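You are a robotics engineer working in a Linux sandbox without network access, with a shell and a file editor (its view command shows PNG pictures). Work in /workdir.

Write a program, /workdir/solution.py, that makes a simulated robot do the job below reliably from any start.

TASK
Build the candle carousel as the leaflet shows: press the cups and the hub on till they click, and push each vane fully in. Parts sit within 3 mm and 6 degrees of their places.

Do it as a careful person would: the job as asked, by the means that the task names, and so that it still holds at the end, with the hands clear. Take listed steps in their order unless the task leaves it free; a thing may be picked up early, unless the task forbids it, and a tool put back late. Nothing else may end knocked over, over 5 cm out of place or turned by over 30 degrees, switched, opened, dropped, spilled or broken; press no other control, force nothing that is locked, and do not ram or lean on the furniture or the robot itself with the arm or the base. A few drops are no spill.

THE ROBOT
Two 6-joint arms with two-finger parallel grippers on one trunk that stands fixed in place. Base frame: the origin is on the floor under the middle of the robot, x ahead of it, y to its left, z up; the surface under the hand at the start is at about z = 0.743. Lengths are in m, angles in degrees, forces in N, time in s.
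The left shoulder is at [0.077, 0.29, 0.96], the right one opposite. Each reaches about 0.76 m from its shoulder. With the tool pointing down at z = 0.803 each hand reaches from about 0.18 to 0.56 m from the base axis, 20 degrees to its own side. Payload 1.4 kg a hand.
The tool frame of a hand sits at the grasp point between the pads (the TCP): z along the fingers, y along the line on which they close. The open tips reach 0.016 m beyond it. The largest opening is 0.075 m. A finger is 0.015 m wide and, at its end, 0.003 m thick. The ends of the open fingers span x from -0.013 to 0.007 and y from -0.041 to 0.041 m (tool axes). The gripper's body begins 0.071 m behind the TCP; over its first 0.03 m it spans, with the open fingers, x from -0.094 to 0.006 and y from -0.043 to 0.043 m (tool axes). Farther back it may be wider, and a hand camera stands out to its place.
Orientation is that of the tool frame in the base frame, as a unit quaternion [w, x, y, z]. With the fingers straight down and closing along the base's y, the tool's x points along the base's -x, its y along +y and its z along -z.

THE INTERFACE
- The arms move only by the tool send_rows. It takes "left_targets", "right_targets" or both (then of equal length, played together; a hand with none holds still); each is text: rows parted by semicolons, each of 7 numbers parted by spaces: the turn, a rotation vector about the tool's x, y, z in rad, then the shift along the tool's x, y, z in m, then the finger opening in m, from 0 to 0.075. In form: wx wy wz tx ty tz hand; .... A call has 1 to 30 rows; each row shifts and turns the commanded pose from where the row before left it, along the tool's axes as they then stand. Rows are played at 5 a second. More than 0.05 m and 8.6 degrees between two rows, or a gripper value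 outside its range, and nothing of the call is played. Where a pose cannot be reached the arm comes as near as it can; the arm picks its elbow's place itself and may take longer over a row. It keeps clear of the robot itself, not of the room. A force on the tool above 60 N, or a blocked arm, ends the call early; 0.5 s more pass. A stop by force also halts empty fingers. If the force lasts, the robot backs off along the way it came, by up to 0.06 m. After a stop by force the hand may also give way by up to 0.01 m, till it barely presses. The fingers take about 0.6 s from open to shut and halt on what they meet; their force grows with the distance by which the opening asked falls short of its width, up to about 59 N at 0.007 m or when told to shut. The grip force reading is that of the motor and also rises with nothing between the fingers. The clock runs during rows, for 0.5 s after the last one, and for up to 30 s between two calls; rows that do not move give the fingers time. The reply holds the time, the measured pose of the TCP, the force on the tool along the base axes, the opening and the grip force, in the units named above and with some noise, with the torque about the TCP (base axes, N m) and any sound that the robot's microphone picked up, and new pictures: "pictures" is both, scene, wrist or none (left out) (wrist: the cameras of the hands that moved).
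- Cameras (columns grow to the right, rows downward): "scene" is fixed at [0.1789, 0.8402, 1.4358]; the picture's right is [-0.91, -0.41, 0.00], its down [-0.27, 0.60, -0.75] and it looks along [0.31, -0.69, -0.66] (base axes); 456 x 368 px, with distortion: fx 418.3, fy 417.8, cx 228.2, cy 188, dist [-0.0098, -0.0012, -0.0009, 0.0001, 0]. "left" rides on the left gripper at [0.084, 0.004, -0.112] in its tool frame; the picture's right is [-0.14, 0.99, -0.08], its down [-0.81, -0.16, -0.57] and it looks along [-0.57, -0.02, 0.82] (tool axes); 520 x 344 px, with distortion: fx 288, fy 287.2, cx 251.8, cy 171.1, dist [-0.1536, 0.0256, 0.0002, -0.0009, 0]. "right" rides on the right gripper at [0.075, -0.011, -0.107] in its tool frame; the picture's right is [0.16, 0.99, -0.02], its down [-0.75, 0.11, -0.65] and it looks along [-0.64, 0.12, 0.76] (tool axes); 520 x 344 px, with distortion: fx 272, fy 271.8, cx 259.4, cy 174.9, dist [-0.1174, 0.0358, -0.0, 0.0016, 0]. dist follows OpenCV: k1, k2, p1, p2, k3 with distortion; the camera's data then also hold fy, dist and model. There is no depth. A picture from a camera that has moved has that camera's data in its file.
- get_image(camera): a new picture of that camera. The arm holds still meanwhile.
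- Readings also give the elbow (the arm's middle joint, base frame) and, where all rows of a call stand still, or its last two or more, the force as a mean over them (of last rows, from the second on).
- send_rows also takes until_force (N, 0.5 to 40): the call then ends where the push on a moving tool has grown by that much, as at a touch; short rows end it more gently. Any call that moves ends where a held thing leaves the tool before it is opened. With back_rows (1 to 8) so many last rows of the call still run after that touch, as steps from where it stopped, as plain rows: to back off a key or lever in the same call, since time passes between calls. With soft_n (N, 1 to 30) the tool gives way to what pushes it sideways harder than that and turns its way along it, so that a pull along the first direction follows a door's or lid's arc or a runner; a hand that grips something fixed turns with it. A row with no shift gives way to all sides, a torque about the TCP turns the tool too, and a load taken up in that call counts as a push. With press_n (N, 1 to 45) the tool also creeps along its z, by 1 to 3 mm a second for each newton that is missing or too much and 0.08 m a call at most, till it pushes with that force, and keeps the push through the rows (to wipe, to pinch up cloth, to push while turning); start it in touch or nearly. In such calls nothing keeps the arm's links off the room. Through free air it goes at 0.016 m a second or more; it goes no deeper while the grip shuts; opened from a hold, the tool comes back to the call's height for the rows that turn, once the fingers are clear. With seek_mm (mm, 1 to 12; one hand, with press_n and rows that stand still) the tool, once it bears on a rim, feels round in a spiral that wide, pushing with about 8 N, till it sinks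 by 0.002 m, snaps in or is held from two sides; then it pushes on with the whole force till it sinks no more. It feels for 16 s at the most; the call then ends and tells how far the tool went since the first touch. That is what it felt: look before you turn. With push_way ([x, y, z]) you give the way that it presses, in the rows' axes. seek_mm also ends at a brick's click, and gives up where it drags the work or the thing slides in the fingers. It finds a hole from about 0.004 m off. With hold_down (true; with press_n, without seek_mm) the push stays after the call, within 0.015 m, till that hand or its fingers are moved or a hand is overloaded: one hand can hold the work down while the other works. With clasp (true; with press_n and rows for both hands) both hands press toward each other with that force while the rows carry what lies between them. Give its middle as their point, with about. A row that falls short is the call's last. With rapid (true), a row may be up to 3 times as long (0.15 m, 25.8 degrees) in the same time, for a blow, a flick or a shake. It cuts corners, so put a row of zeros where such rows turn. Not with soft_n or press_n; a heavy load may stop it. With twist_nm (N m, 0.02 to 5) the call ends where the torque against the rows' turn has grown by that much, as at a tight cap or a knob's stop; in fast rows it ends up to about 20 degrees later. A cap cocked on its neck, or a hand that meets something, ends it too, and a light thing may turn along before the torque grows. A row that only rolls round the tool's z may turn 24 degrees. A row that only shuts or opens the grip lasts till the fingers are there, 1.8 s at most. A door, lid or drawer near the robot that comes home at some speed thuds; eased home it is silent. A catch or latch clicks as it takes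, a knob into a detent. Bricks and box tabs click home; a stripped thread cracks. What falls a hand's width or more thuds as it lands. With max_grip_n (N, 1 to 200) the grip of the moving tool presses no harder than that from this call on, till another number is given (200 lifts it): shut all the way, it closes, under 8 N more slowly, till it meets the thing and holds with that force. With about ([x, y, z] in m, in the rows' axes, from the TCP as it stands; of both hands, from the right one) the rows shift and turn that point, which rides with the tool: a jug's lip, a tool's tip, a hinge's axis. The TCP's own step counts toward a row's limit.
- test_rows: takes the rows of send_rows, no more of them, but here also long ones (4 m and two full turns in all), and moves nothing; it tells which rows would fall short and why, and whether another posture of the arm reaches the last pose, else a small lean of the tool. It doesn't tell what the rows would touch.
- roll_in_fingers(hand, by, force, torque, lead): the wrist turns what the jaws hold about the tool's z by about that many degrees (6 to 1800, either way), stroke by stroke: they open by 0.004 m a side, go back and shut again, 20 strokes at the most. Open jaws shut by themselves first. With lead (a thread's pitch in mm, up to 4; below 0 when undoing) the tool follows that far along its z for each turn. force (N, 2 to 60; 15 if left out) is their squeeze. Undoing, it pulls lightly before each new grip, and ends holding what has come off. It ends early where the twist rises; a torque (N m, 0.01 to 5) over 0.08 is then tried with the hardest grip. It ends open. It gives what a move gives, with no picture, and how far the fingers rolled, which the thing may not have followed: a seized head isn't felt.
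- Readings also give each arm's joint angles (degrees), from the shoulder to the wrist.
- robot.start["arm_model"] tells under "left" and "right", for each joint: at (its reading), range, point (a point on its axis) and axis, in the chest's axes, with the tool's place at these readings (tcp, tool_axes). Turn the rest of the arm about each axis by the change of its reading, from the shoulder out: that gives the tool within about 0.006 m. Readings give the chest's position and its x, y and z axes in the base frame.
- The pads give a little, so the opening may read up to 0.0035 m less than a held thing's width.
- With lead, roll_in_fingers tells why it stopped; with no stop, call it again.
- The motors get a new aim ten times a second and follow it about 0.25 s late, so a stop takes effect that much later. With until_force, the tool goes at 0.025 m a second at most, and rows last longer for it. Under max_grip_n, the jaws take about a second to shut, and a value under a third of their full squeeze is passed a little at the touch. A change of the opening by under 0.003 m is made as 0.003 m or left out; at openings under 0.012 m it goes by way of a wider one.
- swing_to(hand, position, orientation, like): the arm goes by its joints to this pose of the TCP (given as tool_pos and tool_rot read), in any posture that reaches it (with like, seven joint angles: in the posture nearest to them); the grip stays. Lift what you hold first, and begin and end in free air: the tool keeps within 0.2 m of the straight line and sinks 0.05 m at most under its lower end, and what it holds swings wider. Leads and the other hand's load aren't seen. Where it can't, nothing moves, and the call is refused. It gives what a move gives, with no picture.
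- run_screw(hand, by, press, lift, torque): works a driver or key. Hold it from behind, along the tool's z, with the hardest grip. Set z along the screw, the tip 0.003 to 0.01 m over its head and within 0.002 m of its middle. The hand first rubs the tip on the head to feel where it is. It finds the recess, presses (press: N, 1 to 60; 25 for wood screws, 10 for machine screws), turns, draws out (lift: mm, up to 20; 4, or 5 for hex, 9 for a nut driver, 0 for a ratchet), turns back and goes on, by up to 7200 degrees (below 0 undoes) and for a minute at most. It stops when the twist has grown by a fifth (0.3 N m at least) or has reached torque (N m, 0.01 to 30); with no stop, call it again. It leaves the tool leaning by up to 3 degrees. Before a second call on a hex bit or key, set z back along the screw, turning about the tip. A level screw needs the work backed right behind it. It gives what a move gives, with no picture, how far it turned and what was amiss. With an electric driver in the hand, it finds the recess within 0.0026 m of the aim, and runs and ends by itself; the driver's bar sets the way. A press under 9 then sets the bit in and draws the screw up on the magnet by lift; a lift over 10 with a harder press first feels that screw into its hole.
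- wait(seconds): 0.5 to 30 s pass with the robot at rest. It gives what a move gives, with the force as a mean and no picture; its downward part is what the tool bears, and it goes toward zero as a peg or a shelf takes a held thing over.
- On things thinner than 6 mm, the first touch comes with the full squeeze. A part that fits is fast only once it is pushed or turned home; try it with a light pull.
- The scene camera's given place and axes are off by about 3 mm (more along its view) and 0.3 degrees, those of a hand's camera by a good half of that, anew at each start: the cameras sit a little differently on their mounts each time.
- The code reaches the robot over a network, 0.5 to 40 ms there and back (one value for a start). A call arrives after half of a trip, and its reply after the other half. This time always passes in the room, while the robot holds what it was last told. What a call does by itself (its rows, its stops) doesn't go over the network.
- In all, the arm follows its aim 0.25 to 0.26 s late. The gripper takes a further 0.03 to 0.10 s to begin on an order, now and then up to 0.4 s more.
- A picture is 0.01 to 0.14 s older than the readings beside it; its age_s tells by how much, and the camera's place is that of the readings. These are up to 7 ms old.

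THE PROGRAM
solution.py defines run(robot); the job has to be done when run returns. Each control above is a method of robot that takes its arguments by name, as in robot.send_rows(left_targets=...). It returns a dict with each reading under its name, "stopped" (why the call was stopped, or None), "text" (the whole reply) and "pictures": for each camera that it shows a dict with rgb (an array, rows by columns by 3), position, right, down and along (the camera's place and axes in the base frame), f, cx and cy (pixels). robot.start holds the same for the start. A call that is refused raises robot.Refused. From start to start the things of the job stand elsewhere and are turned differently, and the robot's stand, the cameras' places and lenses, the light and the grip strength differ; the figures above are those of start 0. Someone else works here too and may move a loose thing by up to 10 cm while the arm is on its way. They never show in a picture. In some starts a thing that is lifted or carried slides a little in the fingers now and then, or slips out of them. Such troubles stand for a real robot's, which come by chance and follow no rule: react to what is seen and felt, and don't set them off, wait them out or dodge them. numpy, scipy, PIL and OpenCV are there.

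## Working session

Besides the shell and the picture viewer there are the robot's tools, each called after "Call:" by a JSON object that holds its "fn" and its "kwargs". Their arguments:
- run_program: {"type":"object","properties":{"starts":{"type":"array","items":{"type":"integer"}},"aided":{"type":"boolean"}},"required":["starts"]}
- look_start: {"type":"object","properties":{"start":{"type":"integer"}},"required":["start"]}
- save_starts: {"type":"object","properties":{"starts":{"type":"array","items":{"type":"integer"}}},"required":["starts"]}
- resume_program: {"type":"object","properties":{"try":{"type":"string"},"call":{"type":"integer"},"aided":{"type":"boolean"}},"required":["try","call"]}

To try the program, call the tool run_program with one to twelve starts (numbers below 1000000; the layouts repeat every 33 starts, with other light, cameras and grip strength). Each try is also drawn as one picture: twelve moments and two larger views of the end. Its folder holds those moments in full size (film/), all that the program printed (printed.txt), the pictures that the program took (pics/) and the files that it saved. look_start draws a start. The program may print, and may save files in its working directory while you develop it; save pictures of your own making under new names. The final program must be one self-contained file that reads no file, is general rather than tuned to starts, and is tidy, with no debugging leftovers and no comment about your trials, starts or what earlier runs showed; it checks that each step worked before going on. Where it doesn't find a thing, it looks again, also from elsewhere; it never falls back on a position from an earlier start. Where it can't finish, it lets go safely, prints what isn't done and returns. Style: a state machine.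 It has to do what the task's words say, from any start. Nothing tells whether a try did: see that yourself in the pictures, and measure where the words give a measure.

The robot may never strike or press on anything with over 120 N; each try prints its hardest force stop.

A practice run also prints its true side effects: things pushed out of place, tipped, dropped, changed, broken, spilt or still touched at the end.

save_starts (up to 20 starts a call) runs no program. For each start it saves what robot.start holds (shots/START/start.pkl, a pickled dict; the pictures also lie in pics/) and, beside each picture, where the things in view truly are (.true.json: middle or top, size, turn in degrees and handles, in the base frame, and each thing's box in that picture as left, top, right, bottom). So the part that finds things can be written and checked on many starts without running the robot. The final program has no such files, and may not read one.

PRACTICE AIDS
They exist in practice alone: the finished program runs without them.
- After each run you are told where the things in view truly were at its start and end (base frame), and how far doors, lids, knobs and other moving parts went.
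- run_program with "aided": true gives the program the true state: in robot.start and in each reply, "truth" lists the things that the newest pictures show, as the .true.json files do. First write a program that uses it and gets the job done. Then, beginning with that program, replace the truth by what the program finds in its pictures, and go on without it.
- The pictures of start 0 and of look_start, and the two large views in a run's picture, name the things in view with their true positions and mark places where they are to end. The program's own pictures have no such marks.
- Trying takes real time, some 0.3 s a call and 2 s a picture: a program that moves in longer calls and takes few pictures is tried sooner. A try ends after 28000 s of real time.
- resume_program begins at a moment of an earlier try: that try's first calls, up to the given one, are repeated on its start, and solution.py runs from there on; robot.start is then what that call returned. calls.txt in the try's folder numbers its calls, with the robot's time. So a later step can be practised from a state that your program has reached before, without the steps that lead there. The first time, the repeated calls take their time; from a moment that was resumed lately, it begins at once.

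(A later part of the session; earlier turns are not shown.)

```bash
cd /workdir && cat src/f_find.py && cat src/e_plan.py
```

```text
# ---------------------------------------------------------------------------
# Finding parts: pictures are laid onto levels above the table, where only
# the colours and edges that truly lie at that height agree between them.
# ---------------------------------------------------------------------------

CELL = 2 * MM
RAIL_HEIGHT = 14 * MM
RAILS = np.array([23, 83]) * MM


class Overview:
    def __init__(self, views, low=(0.14, -0.66), high=(0.86, 0.74)):
        self.views, self.low = views, np.array(low)
        self.coarse = np.ceil((np.array(high) - low) / (4 * CELL)).astype(int)
        self.levels = {}

    def level(self, height):
        """Edges (their direction doubled, as complex numbers) at a height, and how red, green and brassy it is there."""
        if height not in self.levels:
            cells = (np.moveaxis(np.indices(self.coarse), 0, -1) * 4 + 1.5) * CELL + self.low
            points = np.dstack([cells, np.full(self.coarse, height)])
            sums, total = 0, 0.3
            for view in self.views:
                near = np.minimum(0.4 / length(points - view.eye), 1) ** 3 * unit(view.eye - points)[..., 2]
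                sight = cv2.resize(np.dstack([view.project(points), near]).astype(np.float32), None, fx=4, fy=4)
                colour = sample(view.colour, sight[..., :2])
                weight = sight[..., 2] * (sample(view.free, sight[..., :2]) > 7)
                down, across = np.gradient(colour, axis=(0, 1))
                edges = ((down + 1j * across) ** 2).sum(2)
                sums = sums + weight * np.array([edges / (abs(edges) + 60), np.clip(redness(colour) / 0.15 - 2.2, 0, 1),
                                                 np.clip(greenness(colour) / 0.1 - 0.5, 0, 1), np.clip(yellowness(colour) / 0.12 - 1, 0, 1)])
                total = total + weight
            self.levels[height] = sums / total
        return self.levels[height][0], *self.levels[height][1:].real

    def outline_votes(self, corners, height, blur=0.6):
        """How well a flat outline lies on edges, for each place of its origin."""
        half = int(length(corners).max() / CELL + 3 * blur) + 2
        kernel = np.zeros((2 * half + 1,) * 2, complex)
        for a, b in zip(corners, np.roll(corners, -1, 0)):
            cells = np.round(half - np.linspace(a, b, 100)[:, :2] / CELL).astype(int)
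            np.add.at(kernel, tuple(cells.T), -np.exp(-2j * heading(b - a)) * length(b - a))
        kernel = ndimage.gaussian_filter(kernel / abs(kernel).sum(), blur)
        return signal.fftconvolve(self.level(height)[0], kernel, "same").real

    def guesses(self, kind, floor, scale, lying=False):
        """Places at which a part of this kind may stand or lie at this height, the likeliest first."""
        def circle(radius, height, blur=0.6):
            return self.outline_votes(turned((radius, 0)) * MM * scale, floor + height * MM * scale, blur)

        def colour(channel, *heights):
            votes = [ndimage.gaussian_filter(self.level(floor + height * MM * scale)[channel], 2.5) for height in heights]
            return np.min(votes, 0)

        yaws = None
        if kind == "vane":
            outline = np.array([(x, y, 0) for x, y in (TAB + BLADE)[::2] + (TAB + BLADE)[::-2]]) * MM * scale
            turns = np.arange(0, 360, 5) * DEG
            votes = np.array([self.outline_votes(carry(turn(EZ, a), outline), floor + 4 * MM, 0.9) for a in turns], np.float32)
            votes, yaws, floor = votes.max(0), turns[votes.argmax(0)], floor + 2 * MM
        elif lying:
            votes = {"cup": lambda: circle(16, 14, 1.2) * colour(3, 14) * 1.5,
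                     "candle": lambda: ndimage.gaussian_filter(colour(1, 9), 7) * 2,
                     "fir": lambda: ndimage.gaussian_filter(colour(2, 12), 4),
                     "hub": lambda: colour(1, 36)}[kind]()
        else:
            votes = {"foot": lambda: np.max([circle(radius, 14, 1.5) for radius in range(102, 124, 3)], 0),
                     "cup": lambda: (circle(18, 14) + circle(10, 28)) * colour(3, 14) / 2,
                     "spindle": lambda: circle(62, 8),
                     "candle": lambda: colour(1, 14, 28, 42),
                     "fir": lambda: colour(2, 28, 42),
                     "hub": lambda: colour(1, 42) - 0.5 * colour(1, 8)}[kind]()
        peaks = np.argwhere((votes == ndimage.maximum_filter(votes, 15)) & (votes > 0.08))
        return [pose([*(self.low + peak * CELL), floor], EZ * (0 if yaws is None else yaws[tuple(peak)]))
                for peak in peaks[np.argsort(-votes[tuple(peaks.T)])]]


def find_turn(part, views, others=()):
    """Turn the foot, spindle or hub about its axis so that its studs, pegs or faces lie as the pictures show."""
    if part.kind == "hub":
        tries = [Part("hub", part.pose @ turn(EZ, a * DEG), part.scale) for a in (0, 15, 30, -15)]
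        scores = [fit({hub: freedoms((2, 2, 1), (0, 0, 5))}, views, others)[0] for hub in tries]
        part.pose = tries[np.argmax(scores)].pose
    elif part.kind in ("foot", "spindle"):
        pins = (STUDS if part.kind == "foot" else PEGS) + (0, 0, 4)
        turns = np.arange(-180 / len(pins), 180 / len(pins)) * DEG
        points = part.point([carry(turn(EZ, a), pins * MM) for a in turns]).reshape(-1, 3)
        votes = np.zeros(len(turns))
        for view in views:
            pixels = view.project(points)
            seen = sample(view.free, pixels) > 5
            for other in others:
                seen &= ~other.hides(points, view.eye)
            brass = np.where(seen, yellowness(sample(view.colour, pixels)), 1.0).reshape(len(turns), -1).T.ravel()
            brass = ndimage.white_tophat(brass, 15 if part.kind == "foot" else 25, mode="wrap")
            votes += (np.minimum(brass, 0.2).reshape(len(pins), -1).T * seen.reshape(len(turns), -1)).sum(1)
        part.pose = part.pose @ turn(EZ, turns[ndimage.gaussian_filter1d(votes, 1.5, mode="wrap").argmax()])


def likeness(kind, at, scale, views, others=()):
    """How well the pictures show a part of this kind in about this pose, from 0 to 1."""
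    return fit({Part(kind, at, scale): freedoms((1, 1, 1), (1, 1, 1))}, views, others)[0]


def turn_by_rider(part, seat, views, others):
    """Turn the part so that the seat comes under the rider that shows best on its circle. Tells whether one showed."""
    radius = length((seat.pose[:3, 3] - part.place)[:2])
    circle = part.pose @ turn(EZ, np.arange(0, 2 * np.pi, 12 * MM / radius)) @ inverse(part.pose) @ seat.pose
    riders = [Part(seat.kind, at, part.scale) for at in circle]
    scores = [fit({rider: freedoms((1, 4, 1), axes=rider.pose[:3, :3])}, views, others)[0] for rider in riders]
    if max(scores) > 0.42:
        angle = heading(riders[np.argmax(scores)].place - part.place) - heading(seat.pose[:3, 3] - part.place)
        part.pose = part.pose @ turn(EZ, wrap(angle, 2 * np.pi / FITTINGS[seat.kind].count))
    return max(scores) > 0.42


def follow_turn(part, views, others):
    """Find the turn of a part that carries others; their places tell its like sides apart."""
    others = [other for other in others if other not in part.family()]
    seats = [seat for seat in part.seats if len(FITTINGS[seat.kind].places) > 1]
    taken = np.array([seat.part is not None for seat in seats])
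    if part.kind == "hub" or not taken.any() or not turn_by_rider(part, seats[0], views, [part, *others]):
        find_turn(part, views, others)
    if 0 < taken.sum() < len(seats):
        shown = np.array([likeness(seat.kind, seat.pose, part.scale, views, [part, *others]) for seat in seats])
        merits = [np.roll(taken, k) @ np.maximum(shown, 0.3) + 0.15 * (k == 0) for k in range(len(seats))]
        part.pose = part.pose @ turn(EZ, np.argmax(merits) * 2 * np.pi / len(seats))


def nearest_views(views, place, count=7):
    seeing = [view for view in views if sample(view.free, view.project(place + ring([0, 2, 4], 0.01))).max() > 8]
    return sorted(seeing, key=lambda view: length(view.eye - place))[:count]


def overlap(part, others):
    tree = cKDTree(part.skin()[::5, :2])
    return any((tree.query(other.skin()[::9, :2], distance_upper_bound=3 * MM)[0] < 1).mean() > 0.3
               or (cKDTree(other.skin()[::3, :2]).query(part.middle()[:2])[0] < 4 * MM) for other in others)


def find_standing(kind, count, overview, floor, scale, known):
    """Up to count parts of a kind that stand at this height, apart from the known things."""
    found = []
    doubt = freedoms((6, 6, 7), growth=0.04) if scale is None else freedoms((2, 2, 1.5), (0, 0, 2 * (kind == "vane")))
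    guesses = (Part(kind, at, scale or 1.0) for at in overview.guesses(kind, floor, scale or 1.0))
    for part in itertools.islice((part for part in guesses if not overlap(part, known)), count + 4):
        views = nearest_views(overview.views, part.middle())
        if kind != "hub":
            fit({part: doubt}, views, known)
        find_turn(part, views, known)
        found.append((fit({part: freedoms((1, 1, 1), (0, 0, 2), 0.01 * (scale is None))}, views, known)[0], part))
    chosen = []
    for score, part in sorted(found, key=lambda pair: -pair[0]):
        if score > 0.42 and len(chosen) < count and not overlap(part, chosen):
            chosen.append(part)
    return chosen


def find_strayed(kind, overview, floor, scale, known, seats):
    """Where a part may have come to rest, in any of its ways, on the table, on other things or in a seat; the likeliest first."""
    def apart(part, others):
        return all(length((other.middle() - part.middle())[:2]) > 16 * MM for other in others if other.kind == kind)

    def possible(part):
        depths = [floor - part.skin()[:, 2].min(), *map(part.depth_of, known), *(other.depth_of(part) for other in known)]
        return max(depths) < 6.5 * MM or any(length(part.place - seat.pose[:3, 3]) < 20 * MM for seat in seats)

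    def score(part, count, *doubts):
        views = nearest_views(overview.views, part.middle(), count)
        shares = [fit({part: freedoms([doubt] * 3, [2 * doubt] * 3)}, views, known)[0] for doubt in doubts]
        return shares[-1] * (len(views) > 1 and apart(part, known))

    tries = [Part(kind, nudged(seat.pose, out * seat.outward), scale) for seat in seats for out in (0, 10 * MM)]
    for height, tilt in itertools.product(floor + np.array([0, 16, 32]) * MM, RESTING_TILTS[kind]):
        rest = resting_pose(kind, tilt * DEG, scale) if tilt else np.eye(4)
        places = (at for at in overview.guesses(kind, height, scale, tilt > 0) if apart(Part(kind, at @ rest, scale), known))
        yaws = np.arange(0, 360, 30) if tilt % 180 else (0, 20, 40) if kind == "hub" else (0,)
        tries += [Part(kind, at @ turn(EZ, yaw * DEG) @ rest, scale) for at in itertools.islice(places, 4) for yaw in yaws]
    tries.sort(key=lambda part: -score(part, 3, 4))
    found = []
    for share, part in sorted(((score(part, 6, 3, 1), part) for part in tries[:10]), key=lambda pair: -pair[0]):
        if share > 0.42 and apart(part, found) and possible(part):
            if tilt_of(part.pose) < 6 * DEG:
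                part.pose = pose(part.middle(), EZ * heading(part.pose[:3, 0])) @ pose(-SKINS[kind].mean(0) * scale)
            found.append(part)
    return found


def creep_of(vane):
    """How far a fitted vane is from where it rests when fully in; its seat is where it gets under a push."""
    return max(vane.seat.way_left(vane) - 1.5 * MM, 0)


def follow_creep(vane, views, others):
    """Find how far a fitted vane has crept out of its slot; it droops the more, the farther. Tells how well it shows."""
    seat, across = vane.seat, np.cross(EZ, vane.seat.outward)
    tries = [Part("vane", nudged(seat.pose, out * MM * seat.outward, across / (23 - out)), vane.scale) for out in (0, 4, 8, 12)]
    others = [other for other in others if other is not vane]
    shares = [fit({trial: freedoms((2.5, 1, 1), (2, 2, 2), axes=seat.pose[:3, :3])}, views, others)[0] for trial in tries]
    vane.pose = tries[np.argmax(shares)].pose
    return max(shares)


# ---------------------------------------------------------------------------
# Finding free ways for an arm.
# ---------------------------------------------------------------------------

BODY_SECTIONS = [((-1, -1), (0.125, 0.95)), ((-1, 0.74), (0.175, 0.86))]
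ARM_GAP = 22 * MM
ROOMY = 25 * MM


class NoWay(Setback):
    """An arm found no free way, and has not moved."""


class Space:
    """The room that one arm has, with given finger width and load, among things and the other arm.

    Where there is no other way, all gaps may be counted as wider by a little, the daring.
    """

    def __init__(self, arm, floor, cruise, parts, clutter, other_postures, daring):
        self.arm, self.floor, self.cruise, self.parts, self.daring = arm, floor, cruise, parts, daring
        things = np.concatenate([clutter] + [part.skin() for part in parts])
        voxels = np.floor(things / (7 * MM)) @ (1, 1e3, 1e6)
        self.fine, self.coarse = (cKDTree(cloud, balanced_tree=False) for cloud in (things, things[np.unique(voxels, return_index=True)[1]]))
        centres, radii = map(np.concatenate, zip(*map(arm.other.balls_at, other_postures)))
        self.other = [(cKDTree(centres[radii == radius]), radius + ARM_GAP) for radius in set(radii)]
        self.other_box = centres.min(0) - 0.13, centres.max(0) + 0.13
        self.load(max(arm.width, arm.opening), arm.held, arm.hold)

    def load(self, width, part=None, hold=None):
        self.links, self.centres, self.radii = self.arm.balls(width)
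        return self.add(carry(hold, SKINS[part.kind][::len(SKINS[part.kind]) // 250] * part.scale)) if part else self

    def add(self, points):
        """Let further points ride with the tool."""
        self.links, self.radii = np.r_[self.links, [6] * len(points)], np.r_[self.radii, [0] * len(points)]
        self.centres = np.r_[self.centres, points]
        return self

    def _spread(self, postures):
        """Where the balls are, and how far their centres are from the robot's trunk and the arm's own upper half."""
        links = self.arm.calibration.frames(postures)
        centres = np.empty((len(links), len(self.links), 3))
        for link in np.unique(self.links):
            mine = self.links == link
            centres[:, mine] = self.centres[mine] @ links[:, link, :3, :3].transpose(0, 2, 1) + links[:, None, link, :3, 3]
        upper = (centres - links[:, None, 1, :3, 3]) @ links[:, 1, :3, :3]
        upper[..., 2] -= np.clip(upper[..., 2], 0, LINKS[1, 2])
        own = [length(upper) - 55 * MM] + [length(centres[..., ::2] - centres[..., ::2].clip(*box)) for box in BODY_SECTIONS]
        return centres, np.where(self.links == 6, np.min(own, 0), np.inf)

    def allows(self, aims):
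        """Whether the motors may be aimed at these postures."""
        return joint_margin(aims).min() > 0 and (self._spread(aims)[1] > self.radii).all()

    def gaps(self, postures, enough=ROOMY):
        """How far the arm is from touching anything in each posture, as far as that is less than enough."""
        centres, own = self._spread(postures)
        gaps = np.minimum(centres[..., 2] - self.floor, own)
        thin, close = np.broadcast_to(self.radii < 5 * MM, gaps.shape), (centres == centres.clip(*self.other_box)).all(2)
        checks = [(self.fine, 0, thin, MM), (self.coarse, MM, ~thin, 0.04)] + [(*cloud, close, 0.04) for cloud in self.other]
        for tree, extra, chosen, largest in checks:
            if chosen.any():
                gaps[chosen] = np.minimum(gaps[chosen], tree.query(centres[chosen], distance_upper_bound=enough + extra + largest)[0] - extra)
        return np.minimum((gaps - self.radii).min(1) + self.daring, enough)

    def gap(self, *poses, enough=ROOMY):
        postures, margins = self.arm.calibration.posture(np.array(poses))
        return self.gaps(postures, enough).min() if margins.min() > 2 * DEG else -1.0

    def hidden(self, points, tool):
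        """The share of the points that parts hide from the hand's camera."""
        return np.any([part.hides(points, carry(tool, self.arm.lens)) for part in self.parts], 0).mean()

    def lowness(self, postures):
        """How far the hand or its load is below the height at which it should travel."""
        tools, mine = self.arm.calibration.frames(postures)[:, 6, 2], self.links == 6
        return np.maximum(self.cruise - tools[:, 3] - (tools[:, :3] @ self.centres[mine].T - self.radii[mine]).min(1), 0)

    def above(self, tool, height):
        """A pose of the tool that is up to this much higher, with a free straight way to it."""
        inward, need = unit((shoulder(self.arm.side) - tool[:3, 3]) * (1, 1, 0)), min(self.gap(tool) - MM, 5 * MM)
        for share, back in itertools.product((1, 0.6, 0.3), (0, 0.4, 0.8)):
            higher = nudged(tool, share * height * (EZ + back * inward))
            if self.arm.reaches(higher) and self.gap(*line(tool, higher, 0.012)[1:]) > need:
                return higher
        return tool

    def route(self, start, goal):
        """Postures, one a row, that lead from start to goal; near both, the way may be as narrow and low as it is there."""
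        def distance(a, b):
            return length((a - b) * (0.45, 0.45, 0.35, 0.22, 0.17, 0.12))

        def steps(a, b, stride):
            return np.linspace(a, b, int(distance(a, b) / stride) + 2)[1:]

        def free(a, b):
            postures = steps(a, b, 0.015)
            away = np.c_[distance(postures, start), distance(postures, goal)]
            need = np.minimum((end_gaps + 0.12 * care * away).min(1), ROOMY * care) - 2 * MM
            batches = np.array_split(random.permutation(len(postures)), len(postures) // 8 + 1)
            return ((self.lowness(postures) < np.maximum(end_lows - (care - 0.6) * away, 0).max(1) + 0.02).all()
                    and all((self.gaps(postures[batch]) > need[batch]).all() for batch in batches))

        end_gaps, end_lows, care = self.gaps([start, goal]), self.lowness([start, goal]), 1.0
        random = np.random.default_rng(0)
        trees, way = [[[start]], [[goal]]], [start, goal] if free(start, goal) else None
        for n in range(0 if way else 1500):
            care = max(1 - n / 1000, 0.35)
            mine, theirs = trees[n % 2], trees[1 - n % 2]
            lure = start + (goal - start) * random.random()
            lure[1:3] += ((-10 * DEG, 0) - lure[1:3]) * random.random()
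            lure = np.clip(lure + random.normal(0, min(5 + n / 10, 30) * DEG, 6), JOINT_LOW + 8 * DEG, JOINT_HIGH - 8 * DEG)
            branch = mine[distance(np.array([branch[-1] for branch in mine]), lure).argmin()]
            via = steps(branch[-1], lure, random.uniform(0.03, 0.2))[0]
            if abs(via[1:4].sum() - 60 * DEG) < 90 * DEG and via[2] > -60 * DEG and free(branch[-1], via):
                mine.append(branch + [via])
                rest = theirs[distance(np.array([branch[-1] for branch in theirs]), via).argmin()]
                if free(via, rest[-1]):
                    way = (mine[-1] + rest[::-1])[::-1 if n % 2 else 1]
                    break
        if way is None:
            raise NoWay(f"no free way for the {self.arm.side} arm")
        for i in range(len(way) - 2, 0, -1):
            if free(way[i - 1], way[i + 1]):
                del way[i]
        return np.concatenate([steps(a, b, 0.03) for a, b in zip(way, way[1:])])
```

```bash
cd /workdir && grep -n "def prod" -A60 src/h_jobs.py && cat src/b_view.py && cat dev/ed.py && cat dev/lib.py | head -120
```

```text
93:def prods_of(vane, looseness):
94-    """Poses that set a face of the shut fingers before the outer end of a fitted vane, their costs, and the stroke that pushes it in.
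95-
96-    A drooping vane jams unless its end is lifted on the way.
97-    """
98-    seat, run_up = vane.seat, min(creep_of(vane) + 2 * looseness, 14 * MM) + 8 * MM
99-    way = 0.5 * EZ - seat.outward
100-    start = pose(carry(seat.pose, 0.1 * vane.scale * EX) - 3 * MM * EZ - run_up * way, EZ * heading(seat.outward))
101-    (rolls, leans, yaws), tools = combinations(range(-90, 91, 15), (4, -12), (0, 20, -20)) * DEG, []
102-    for point, normal in FINGER_FACES:
103-        face, across = pose(np.multiply(point, MM)), unit(np.cross(EZ, normal))
104-        face[:3, :3] = np.c_[-unit(np.array(normal)), across, unit(np.cross(across, normal))]
105-        tools.append(start @ turn(EZ, yaws) @ turn(EY, leans) @ turn(EX, -rolls) @ inverse(face))
106-    costs = (rolls + 0.2) ** 2 + 0.7 * (yaws != 0) + 0.9 * (leans < 0)
107-    return np.concatenate(tools), np.tile(costs, len(tools)), (run_up + 7 * MM) * way
108-
109-
110-def clear_of_each_other(prods):
111-    (centres, radii), (others, sizes) = (prod.arm.balls_at(prod.arm.calibration.posture(prod.start)[0]) for prod in prods)
112-    return (length(centres[:, None] - others) - radii[:, None] - sizes).min() > ARM_GAP + 35 * MM
113-
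114-
115-def fewest_touches(vanes, touches, looseness):
116-    """The cheapest sequence of touches, each a cost and one or two prods, that serves the vanes as far as they can be reached.
117-
118-    Each touch shakes the vanes that were served before it, so the loosest vane comes last.
119-    """
120-    if not vanes:
121-        return 0, []
122-    last = max(vanes, key=looseness)
123-    cost, rest = fewest_touches([vane for vane in vanes if vane is not last], touches, looseness)
124-    choices = [(cost + 25, rest)]
125-    for extra, prods in touches:
126-        others = [vane for vane in vanes if all(vane is not prod.vane for prod in prods)]
127-        if last not in others and len(others) + len(prods) == len(vanes):
128-            cost, rest = fewest_touches(others, touches, looseness)
129-            choices.append((cost + extra + 3 + 2 * max(map(looseness, others), default=0) / MM, rest + [prods]))
130-    return min(choices, key=lambda choice: choice[0])
131-
132-
133-def easiest(space, tools, costs, way_out, to_see=None, pressing=False, limit=NEVER):
134-    """Of tool poses to work in, come to and leave again: the cost and the number of the best."""
135-    arm = space.arm
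136-    postures, margins = zip(*(arm.calibration.posture(poses) for poses in (tools, tools @ BACK, pose(way_out) @ tools)))
137-    postures, margin = np.array(postures), np.min(margins, 0)
138-    costs = costs + (postures[0, :, 4:] ** 2) @ (0.5, 0.1) + np.interp(margin / DEG, (1.5, 4, 10), (2.5, 0.6, 0), left=2 * NEVER)
139-    if pressing:
140-        costs = costs + (np.maximum(FIRM_PUSH - arm.lasting_push(postures[0]), 0) / 12) ** 2
141-    least, best = NEVER, 0
142-    for number in np.argsort(costs):
143-        if costs[number] >= min(least, limit):
144-            break
145-        gap = space.gaps(postures[:, number], 10 * MM).min()
146-        cost = costs[number] + (10 * MM - gap) / (4 * MM) + NEVER * (gap < 2 * MM)
147-        if cost < least and to_see is not None:
148-            cost += space.hidden(to_see, tools[number])
149-        if pressing and cost < least:
150-            posture = postures[0, number]
151-            cost += 3 * (not space.allows(posture - arm.calibration.values[0] + np.outer((10, 22, 34, FIRM_PUSH), arm.bend(posture))))
152-        if cost < least:
153-            least, best = cost, number
--
338:    def prod(self, vanes):
339-        """The job that pushes these vanes home, or else one that turns them into better reach."""
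340-        hub, least, best = vanes[0].seat.base, np.inf, None
341-        start, risk = hub.pose, REGRIP + 30 * (max(map(creep_of, hub.riders())) > 9 * MM)
342-        for angle in np.array([0, 15, -15, 30, -30, 60, -60, 90]) * DEG:
343-            effort = bool(angle) * risk + abs(angle)
344-            if effort + 1.5 * len(vanes) < least:
345-                hub.pose = start @ turn(EZ, angle)
346-                cost, touches = fewest_touches(vanes, self.touches(vanes), self.bench.looseness)
347-                hub.pose = start
348-                if touches and effort + cost < least:
349-                    job = cheapest(self.spin(hub, angle)) if angle else Job("prod", None, hub, None, touches)
350-                    least, best = (effort + cost, job) if job else (least, best)
351-        return best
352-
353-    def fetch(self, parts, arm):
354-        """Jobs that bring one of the parts to where the arm can take it well."""
355-        jobs = [option for part in parts for option in self.shift(part, arm)]
356-        jobs += [option for part in parts if part.kind == "vane" for option in self.rake(part, arm)]
357-        if not cheapest(jobs):
358-            jobs += [option for part in parts for option in self.unblock(part)]
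359-            jobs += [option for part in parts if part.kind == "fir" and not part.fallen for option in self.topple(part)]
360-        return jobs
361-
362-    def best_turn(self, table, seats, arm, grips, limit):
363-        """The cost of seating a part with one of the grips, if below the limit, and the turn that the table needs first."""
364-        start, least, best = table.pose, NEVER, 0
365-        step = 360 if FITTINGS[seats[0].kind].count == 1 else 90 if table is self.bench.foot else 15
366-        for angle in np.outer(np.arange(0, 181, step), (DEG, -DEG)).ravel()[1:]:
367-            effort = bool(angle) + abs(angle) / (180 * DEG)
368-            if effort + min(grip.cost for grip in grips) < min(least, limit) - 0.2:
369-                table.pose = start @ turn(EZ, angle)
370-                space = self.bench.space(arm, (), True)
371-                cost = effort + min(seating(space, seat, grips, min(least, limit) - effort)[0] for seat in seats)
372-                if cost < min(least, limit) - 0.2:
373-                    least, best = cost, angle
374-        table.pose = start
375-        return least, best
376-
377-    def options(self, kind, parts):
378-        """Costs of the ways to fit one of these parts, each with a function that gives its first job."""
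379-        bench, seats, found, pickings = self.bench, self.bench.free_seats(kind), [], {}
380-        table = bench.foot if kind == "candle" else seats[0].base
381-        for arm in bench.arms:
382-            space, pickings[arm] = bench.space(arm, (), True), [self.pickings(arm, part) for part in parts]
383-            for (part, grips), seat in itertools.product(zip(parts, pickings[arm]), seats):
384-                cost, grip, _ = seating(space, seat, grips)
385-                found.append((cost, lambda job=Job("carry", arm, part, grip, seat): job))
386-        for arm in bench.arms:
387-            grips = [min(alike, key=lambda grip: grip.cost) for alike in zip(*pickings[arm])]
388-            cost, angle = self.best_turn(table, seats, arm, grips, min(cost for cost, _ in found))
389-            job = cheapest(self.spin(table, angle)) if angle else None
390-            found += [(cost, lambda job=job: job)] if job else []
391-        regrip, limit = REGRIP * (1 + min(part.shifts for part in parts)), min(cost for cost, _ in found)
392-        handy = [grip._replace(cost=max(grip.cost, 0) + regrip) for grip in grips_of(kind, bench.scale)]
393-        return found + [(self.best_turn(table, seats, arm, handy, limit)[0], lambda arm=arm: cheapest(self.fetch(parts, arm)))
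394-                        for arm in bench.arms]
395-
396-    def next_job(self, kind):
397-        bench, foot = self.bench, self.bench.foot
398-        if self.site is None:


# ---------------------------------------------------------------------------
# Pictures, and the calibration of the arms from them.
# ---------------------------------------------------------------------------

FINGER_TIP = np.array([(7, 0, 16), (7, 2.5, 16), (-2, 0, 16), (-2, 2.5, 16), (6, 0.5, -8), (6, 6.5, -8), (-21, 0.5, -8), (-21, 6.5, -8)]) * MM
FINGER_ROOT = np.array([(6, 0.5, -8), (6, 6.5, -8), (-21, 0.5, -8), (-50, 2, -45), (-94, 3, -66), (3, 2, -70),
                        (3, 26.5, -70), (3, 24.5, -56), (-94, 26, -70)]) * MM
PALM = np.array(list(itertools.product((-94, 6), (-44, 44), (-67, -140)))) * MM


class View:
    """A picture from a hand's camera, with the true poses of camera and tool."""

    def __init__(self, picture, arm):
        self.rgb = np.ascontiguousarray(picture["rgb"], np.uint8)
        self.focal = np.array([picture["f"], picture.get("fy", picture["f"])], float)
        self.centre = np.array([picture["cx"], picture["cy"]], float)
        self.dist = np.array(picture.get("dist", np.zeros(5)), float)
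        axes = Rotation.from_matrix(np.transpose([picture["right"], picture["down"], picture["along"]]))
        self.read_camera = pose(picture["position"], axes.as_rotvec())
        self.read_tool, self.angles, self.play = arm.read_tool, arm.angles, arm.play
        self.width, self.calibration = arm.width, arm.calibration
        self.colour = np.sqrt(cv2.GaussianBlur(self.rgb.astype(np.float32) ** 2, (0, 0), 0.7))
        self.locate()
        self.free = self._beside_hand()

    def locate(self):
        correction = self.calibration.correction(self.angles, self.play)
        self.tool = correction @ self.read_tool
        self.camera = correction @ self.read_camera @ self.calibration.mount()

    @property
    def eye(self):
        return self.camera[:3, 3]

    def _beside_hand(self):
        """For each pixel, how many pixels away the hand itself or the picture's border is."""
        mask = np.zeros(self.rgb.shape[:2], np.uint8)
        mask[1:-1, 1:-1] = 1
        solids = [(piece + EY * self.width / 2) * (1, way, 1) for piece in (FINGER_TIP, FINGER_ROOT) for way in (1, -1)]
        for corners in solids + [PALM]:
            points = (corners[:, None] + corners[None]).reshape(-1, 3) / 2
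            cv2.fillConvexPoly(mask, cv2.convexHull(np.round(self.project(carry(self.tool, points))).astype(np.int32)), 0)
        return cv2.distanceTransform(mask, cv2.DIST_L2, 3)

    def project(self, points):
        local = (np.asarray(points) - self.eye) @ self.camera[:3, :3]
        flat = local[..., :2] / np.maximum(local[..., 2:], MM)
        r2 = np.minimum((flat * flat).sum(-1, keepdims=True), 3.0)
        k1, k2, p1, p2, _ = self.dist
        near = np.clip(flat, -2, 2)
        skew = 2 * near[..., :1] * near[..., 1:] * (p1, p2) + (r2 + 2 * near * near) * (p2, p1)
        return (flat * (1 + k1 * r2 + k2 * r2 * r2) + skew) * self.focal + self.centre

    def flatten(self, pixels):
        """Pixels as points of an ideal picture, one unit ahead of the camera."""
        K = np.array([[self.focal[0], 0, self.centre[0]], [0, self.focal[1], self.centre[1]], [0, 0, 1]])
        pixels = np.array(pixels, float).reshape(-1, 1, 2)
        flat = cv2.undistortPointsIter(pixels, K, self.dist, None, None, (3, 30, 1e-6)).reshape(-1, 2)
        return np.c_[flat, np.ones(len(flat))]

    def rays(self, pixels):
        return unit(self.flatten(pixels) @ self.camera[:3, :3].T)

    def on_level(self, pixels, height):
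        rays = self.rays(pixels)
        return self.eye + rays * (height - self.eye[2]) / rays[:, 2:]


def sample(image, pixels):
    """The image's values at any array of pixel places; zero outside it."""
    flat = np.clip(pixels, -9, 9999).reshape(-1, 2).astype(np.float32)
    count = len(flat)
    grid = np.zeros((count // 256 + 1, 256, 2), np.float32)
    grid.reshape(-1, 2)[:count] = flat
    values = cv2.remap(image, grid, None, cv2.INTER_LINEAR)
    return values.reshape((-1,) + image.shape[2:])[:count].reshape(pixels.shape[:-1] + image.shape[2:])


def feature_tracks(views):
    """Sightings of marks that several views show: view, mark, ideal picture point and weight of each."""
    sift = cv2.SIFT_create(nfeatures=800, contrastThreshold=0.015, enable_precise_upscale=True)
    flats, codes, weights = [], [], []
    for view in views:
        keys, code = sift.detectAndCompute(cv2.cvtColor(view.rgb, cv2.COLOR_RGB2GRAY), (view.free > 10).astype(np.uint8))
        if len(keys) < 2:
            keys, code = [cv2.KeyPoint(0, 0, 1)] * 2, np.ones((2, 128), np.float32)
        flats.append(view.flatten([key.pt for key in keys]))
        codes.append(np.sqrt(code / code.sum(1, keepdims=True)))
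        weights.append(np.array([view.focal[0] / (0.3 + 0.05 * key.size) for key in keys]))
    first = np.cumsum([0] + [len(flat) for flat in flats])
    links = [np.zeros((0, 2), int)]
    for i, j in itertools.combinations(range(len(views)), 2):
        likeness = codes[i] @ codes[j].T
        best = likeness.argmax(1)
        gaps = np.sqrt(np.maximum(2 - 2 * np.partition(likeness, -2, 1)[:, -2:], 0))
        a = np.flatnonzero((likeness.argmax(0)[best] == np.arange(len(best))) & (gaps[:, 1] < 0.8 * gaps[:, 0]))
        along_i = unit(flats[i][a] @ views[i].camera[:3, :3].T)
        along_j = unit(flats[j][best[a]] @ views[j].camera[:3, :3].T)
        seen = unit(views[i].eye - views[j].eye + along_i[:, None] * np.geomspace(0.12, 3, 60)[:, None])
        a = a[(seen * along_j[:, None]).sum(2).max(1) > np.cos(11 * DEG)]
        if len(a) < 10:
            continue
        agree = cv2.findEssentialMat(flats[i][a, :2].copy(), flats[j][best[a], :2].copy(), np.eye(3), cv2.RANSAC, 0.99, 0.004)[1]
        if agree is not None and agree.sum() >= 9:
            a = a[agree.ravel() > 0]
            links.append(np.c_[first[i] + a, first[j] + best[a]])
    links = np.concatenate(links)
    mark = connected_components(sparse.coo_matrix((np.ones(len(links)), links.T), shape=(first[-1],) * 2), directed=False)[1]
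    owner = np.repeat(np.arange(len(views)), np.diff(first))
    _, pair, repeats = np.unique(mark * len(views) + owner, return_inverse=True, return_counts=True)
    keep = repeats[pair] == 1
    keep &= np.bincount(mark, keep)[mark] >= 3
    return owner[keep], np.unique(mark[keep], return_inverse=True)[1], np.concatenate(flats)[keep], np.concatenate(weights)[keep]


def calibrate(views, calibrations):
    """Bundle adjustment of both arms' calibrations. Gives the well-seen marks and the typical misfit."""
    owner, mark, flat, weight = feature_tracks(views)
    if len(mark) < 100:
        return np.zeros((0, 3)), np.inf
    gather = sparse.csr_matrix((np.ones(len(mark)), (mark, np.arange(len(mark)))))

    def per_mark(values):
        return (gather @ values.reshape(len(mark), -1)).reshape((-1,) + values.shape[1:])

    spread = np.tile(Calibration.SPREAD.ravel(), len(calibrations))
    trust = np.ones(len(mark))
    for step in range(24):
        cameras = np.array([view.camera for view in views])[owner]
        axes, eyes = cameras[:, :3, :3], cameras[:, :3, 3]
        if step in (0, 3, 6, 10):
            rays = unit(np.einsum("nij,nj->ni", axes, flat))
            across = (np.eye(3) * 1.0001 - rays[:, :, None] * rays[:, None]) * (0.03 + trust)[:, None, None]
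            marks = np.linalg.solve(per_mark(across), per_mark(across @ (eyes + 0.5 * rays)[..., None]))[..., 0]
        sight = marks[mark] - eyes
        local = np.einsum("nji,nj->ni", axes, sight)
        depth = np.maximum(local[:, 2:], 0.03)
        miss = (local[:, :2] / depth - flat[:, :2]) * weight[:, None]
        error = length(miss)
        tolerance = max(1.5, 1.5 * np.median(error), 30 * 0.7 ** step)
        trust = (local[:, 2] > 0.03) * ((error < 4 * tolerance) | (step < 12)) / (1 + (error / tolerance) ** 2)
        lens = np.concatenate([np.eye(2) / depth[..., None], -(local[:, :2] / depth ** 2)[..., None]], 2)
        by_mark = lens @ axes.transpose(0, 2, 1) * (weight * np.sqrt(trust))[:, None, None]
        twists = np.zeros((len(views), 6, len(spread)))
        for i, view in enumerate(views):
            k = 36 * calibrations.index(view.calibration)
            twists[i, :, k:k + 36] = view.calibration.camera_jacobian(view.angles, view.play, view.camera)
        by_value = np.concatenate([-by_mark, np.cross(by_mark, sight[:, None])], 2) @ (twists * spread)[owner]
        miss = (miss * np.sqrt(trust)[:, None])[..., None]
        back = by_mark.transpose(0, 2, 1)
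        looseness = np.linalg.inv(per_mark(back @ by_mark) + 30 * np.eye(3))
        coupling, pull = per_mark(back @ by_value), per_mark(back @ miss)
        solved = (looseness @ coupling).reshape(-1, len(spread))
        rows = by_value.reshape(-1, len(spread))
        unusual = np.concatenate([(c.values - c.USUAL).ravel() for c in calibrations]) / spread
        change = -np.linalg.solve(rows.T @ rows - coupling.reshape(solved.shape).T @ solved + 4 * np.eye(len(spread)),
                                  rows.T @ miss.ravel() - solved.T @ pull.ravel() + 4 * unusual)
        marks -= (looseness @ (pull + (coupling @ change)[..., None]))[..., 0]
        for calibration, values in zip(calibrations, (change * spread).reshape(-1, 6, 6)):
            calibration.adopt(calibration.values + values)
        for view in views:
            view.locate()
    sure = (per_mark((trust > 0.3) * 1.0) >= 3) & (np.trace(looseness, axis1=1, axis2=2) < (8 * MM) ** 2)
    return marks[sure], np.median(error)
def sub(f,a,b):
    f='/workdir/src/'+[n for n in __import__('os').listdir('/workdir/src') if n.startswith(f+'_')][0]
    s=open(f).read(); assert s.count(a)==1,(f,a,s.count(a)); open(f,'w').write(s.replace(a,b))
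def cut(f,a,b,new):
    """replace from the start of a up to (not including) b; b=None: to the end"""
    f='/workdir/src/'+[n for n in __import__('os').listdir('/workdir/src') if n.startswith(f+'_')][0]
    s=open(f).read(); assert s.count(a)==1,(f,a,s.count(a)); i=s.index(a); j=len(s) if b is None else s.index(b,i+1); open(f,'w').write(s[:i]+new+s[j:])
import glob, pickle, sys, time, json
for f in sorted(glob.glob('/workdir/src/*.py')): exec(compile(open(f).read(), f, 'exec'))
from mont import mont
np.set_printoptions(precision=2, suppress=True, linewidth=200)
class FakeArm: pass
def read_tool(r, side):
    q = r[side + '_tool_rot']; return pose(r[side + '_tool_pos'], Rotation.from_quat(q[1:] + q[:1]).as_rotvec())
def old_views(run, cals, tags=('cal',)):
    V = []; prev = {s: np.zeros(6) for s in SIDES}
    for tag, side, cp, cR, r in pickle.load(open(f'/workdir/runs/{run}/log.pkl', 'rb')):
        if side is None or side + '_tool_pos' not in r: continue
        a = FakeArm(); a.read_tool = read_tool(r, side); a.angles = posture_for(side, a.read_tool)[0]; a.play = np.clip((a.angles - prev[side]) / 0.005, -1, 1); prev[side] = a.angles
        if tag in tags and r['pictures']:
            a.width = r[side + '_gripper_width']; a.calibration = cals[side]
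            v = View(r['pictures'][side], a); v.truth = r.get('truth'); v.side = side; V.append(v)
    return V
def truth(s): return json.load(open(f'/workdir/shots/{s}/pics/000_scene.true.json'))['things']
def plane_image(v, origin, right, up, x0, x1, y0, y1, res, grid=None):
    X, Y = np.meshgrid(np.arange(x0, x1, res), np.arange(y1, y0, -res))
    uv = v.project(origin + X[..., None] * right + Y[..., None] * up).astype(np.float32)
    im = cv2.remap(v.rgb, uv, None, cv2.INTER_CUBIC)[..., ::-1].copy()
    if grid:
        for x in np.arange(np.ceil(x0 / grid), x1 / grid):
            for y in np.arange(np.ceil(y0 / grid), y1 / grid):
                cv2.circle(im, (int(round((x * grid - x0) / res)), int(round((y1 - y * grid) / res))), 2 if x == 0 or y == 0 else 1, (255, 255, 0) if (x % 2 == 0 and y % 2 == 0) else (255, 0, 0), -1)
    return im
def overlay(v, parts, others=(), crop=None, zoom=3, size=None):
    im = cv2.resize(v.rgb[..., ::-1], None, fx=zoom, fy=zoom, interpolation=cv2.INTER_CUBIC); allp = []
    for p in parts:
        px = outline_of(p, v, [*parts, *others])[1]; allp.append(px)
        for q in (px + 0.5) * zoom - 0.5: cv2.circle(im, tuple(np.round(q * 16).astype(int)), 14, (255, 255, 0), -1, cv2.LINE_AA, 4)
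    if crop and len(allp[0]):
        a = np.maximum(allp[0].min(0) - crop, 0).astype(int) * zoom; b = (allp[0].max(0) + crop).astype(int) * zoom; im = im[a[1]:b[1], a[0]:b[0]]
    if size: s = min(size[0] / im.shape[1], size[1] / im.shape[0]); im = cv2.resize(im, None, fx=s, fy=s, interpolation=cv2.INTER_AREA if s < 1 else cv2.INTER_CUBIC)
    return im[::-1, ::-1].copy()
def load_cals(s):
    cal = pickle.load(open('/workdir/tmp/cal2.pkl', 'rb')); cals = {k: Calibration(k) for k in SIDES}
    for k in SIDES: cals[k].adopt(cal[s][k])
    return cals
def load(run):
    D = pickle.load(open(f'/workdir/runs/{run}/dev.pkl', 'rb')); cals = {k: Calibration(k) for k in SIDES}
    for k in SIDES: cals[k].adopt(D['cals'][k])
    class Lazy(dict):
        def __len__(s): return len(D['views'])
        def __missing__(s, i):
            v = View.__new__(View); v.__dict__.update(D['views'][i]); v.calibration = cals[v.side]
            v.colour = np.sqrt(cv2.GaussianBlur(v.rgb.astype(np.float32) ** 2, (0, 0), 0.7)); v.locate(); v.free = v._beside_hand(); s[i] = v; return v
    D['calibrations'] = cals
    return Lazy(), D
class FakeRobot:
    class Refused(Exception): pass
    def __init__(self, s):
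        self.start = pickle.load(open(f'/workdir/shots/{s}/start.pkl', 'rb')); self.T = {k: read_tool(self.start, k) for k in SIDES}; self.w = {k: .075 for k in SIDES}; self.rows = 0
    def reply(self):
        r = dict(self.start)
        for k, T in self.T.items():
            x, y, z, w = Rotation.from_matrix(T[:3, :3]).as_quat(); r[k + '_tool_pos'] = list(T[:3, 3]); r[k + '_tool_rot'] = [w, x, y, z]; r[k + '_gripper_width'] = self.w[k]
        return r
    def swing_to(self, **k): return self.reply()
    def send_rows(self, **a):
        for k in SIDES:
            for row in a.get(k + '_targets', '').split(';'):
                if row: v = np.array(row.split(), float); self.T[k] = self.T[k] @ pose(v[3:6], v[:3]); self.w[k] = v[6]; self.rows += 1
        return self.reply()
def fake_bench(s):
    S = pickle.load(open(f'/workdir/tmp/scene{s}.pkl', 'rb')); B = Bench(FakeRobot(s))
    for A in B.arms: A.calibration.adopt(S['cals'][A.side])
    B.parts = [Part(*p) for p in S['parts']]; B.foot = B.parts[0]; B.unseen_height = 0; B.table = B.parts[0].place[2]; B.scale = B.parts[0].scale
    for A in B.arms: B.rest(A)
    return B
def scene(run):
    s = int(run.split('start')[1]); V, D = load(run); S = pickle.load(open(f'/workdir/tmp/scene{s}.pkl', 'rb'))
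    for k in SIDES: D['calibrations'][k].adopt(S['cals'][k])
    return [V[i] for i in range(min(len(V), 28))], [Part(*p) for p in S['parts']], S
class Run:
    """Views of a run made with dev/hook.py: R[i] is a View with .parts as believed before it was taken."""
    def __init__(s, run):
        s.dir = f'/workdir/runs/{run}'; s.meta = []; f = open(s.dir + '/views.pkl', 'rb')
        while True:
            try: s.meta.append(pickle.load(f))
            except EOFError: break
        s.files = sorted((f for f in glob.glob(s.dir + '/pics/*.png') if 'scene' not in f), key=lambda p: int(p.split('/')[-1].split('_')[0]))
        st = sorted(glob.glob(s.dir + '/state_*.pkl'), key=lambda p: int(p.split('_')[-1][:-4])); s.S = pickle.load(open(st[0], 'rb')) if st else None
        s.cals = {k: Calibration(k) for k in SIDES}
        if st:
            for k in SIDES: s.cals[k].adopt(s.S['cals'][k])
        s.cache = {}
    def __len__(s): return len(s.meta)
    def __getitem__(s, i):
        if isinstance(i, slice): return [s[k] for k in range(*i.indices(len(s)))]
        if i not in s.cache:
            v = View.__new__(View); v.__dict__.update(s.meta[i]); v.calibration = s.cals[v.side]
            v.rgb = cv2.imdecode(v.png, 1) if hasattr(v, 'png') else cv2.imread(s.files[i + len(s.files) - len(s.meta)])[..., ::-1].copy()
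            v.colour = np.sqrt(cv2.GaussianBlur(v.rgb.astype(np.float32) ** 2, (0, 0), 0.7))
            if i < 28: v.locate()
            v.free = v._beside_hand(); s.cache[i] = v
        return s.cache[i]
    def parts(s, i): return parts_of(s.meta[i]['parts'])
def parts_of(snap):
    P = [Part(*p[:3]) for p in snap]
    for p, q in zip(P, snap):
        if q[3]: p.seat = P[q[3][0]].seats[q[3][1]]; p.seat.part = p
    return P
class OtherHand:
    def __init__(s, views): s.views = views
    def hides(s, points, eye):
        v = min(s.views, key=lambda v: length(v.eye - eye)); return hand_hides(*v.other, points, eye)
def crop(v, P, half, parts=(), others=(), size=380, camera=None):
    if camera is not None: v = copy.copy(v); v.camera = camera
    c = v.project(P); h = half * MM / length(v.eye - P) * v.focal[0]; z = size / 2 / h
    im = cv2.warpAffine(v.rgb[..., ::-1], np.array([[z, 0, size / 2 - z * c[0]], [0, z, size / 2 - z * c[1]]]), (size, size), flags=cv2.INTER_CUBIC)
    for p in parts:
        for q in (outline_of(p, v, [*parts, *others], 2)[1] - c) * z + size / 2: cv2.circle(im, tuple(np.round(q * 16).astype(int)), 14, (255, 255, 0), -1, cv2.LINE_AA, 4)
    return im[::-1, ::-1].copy()
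def fit_views(*a, **k):
    """fit, also giving the views with their adjusted cameras"""
    made = []; old = copy.copy
    def spy(x): y = old(x); made.append(y); return y
    copy.copy = spy
    try: return fit(*a, **k), made
```

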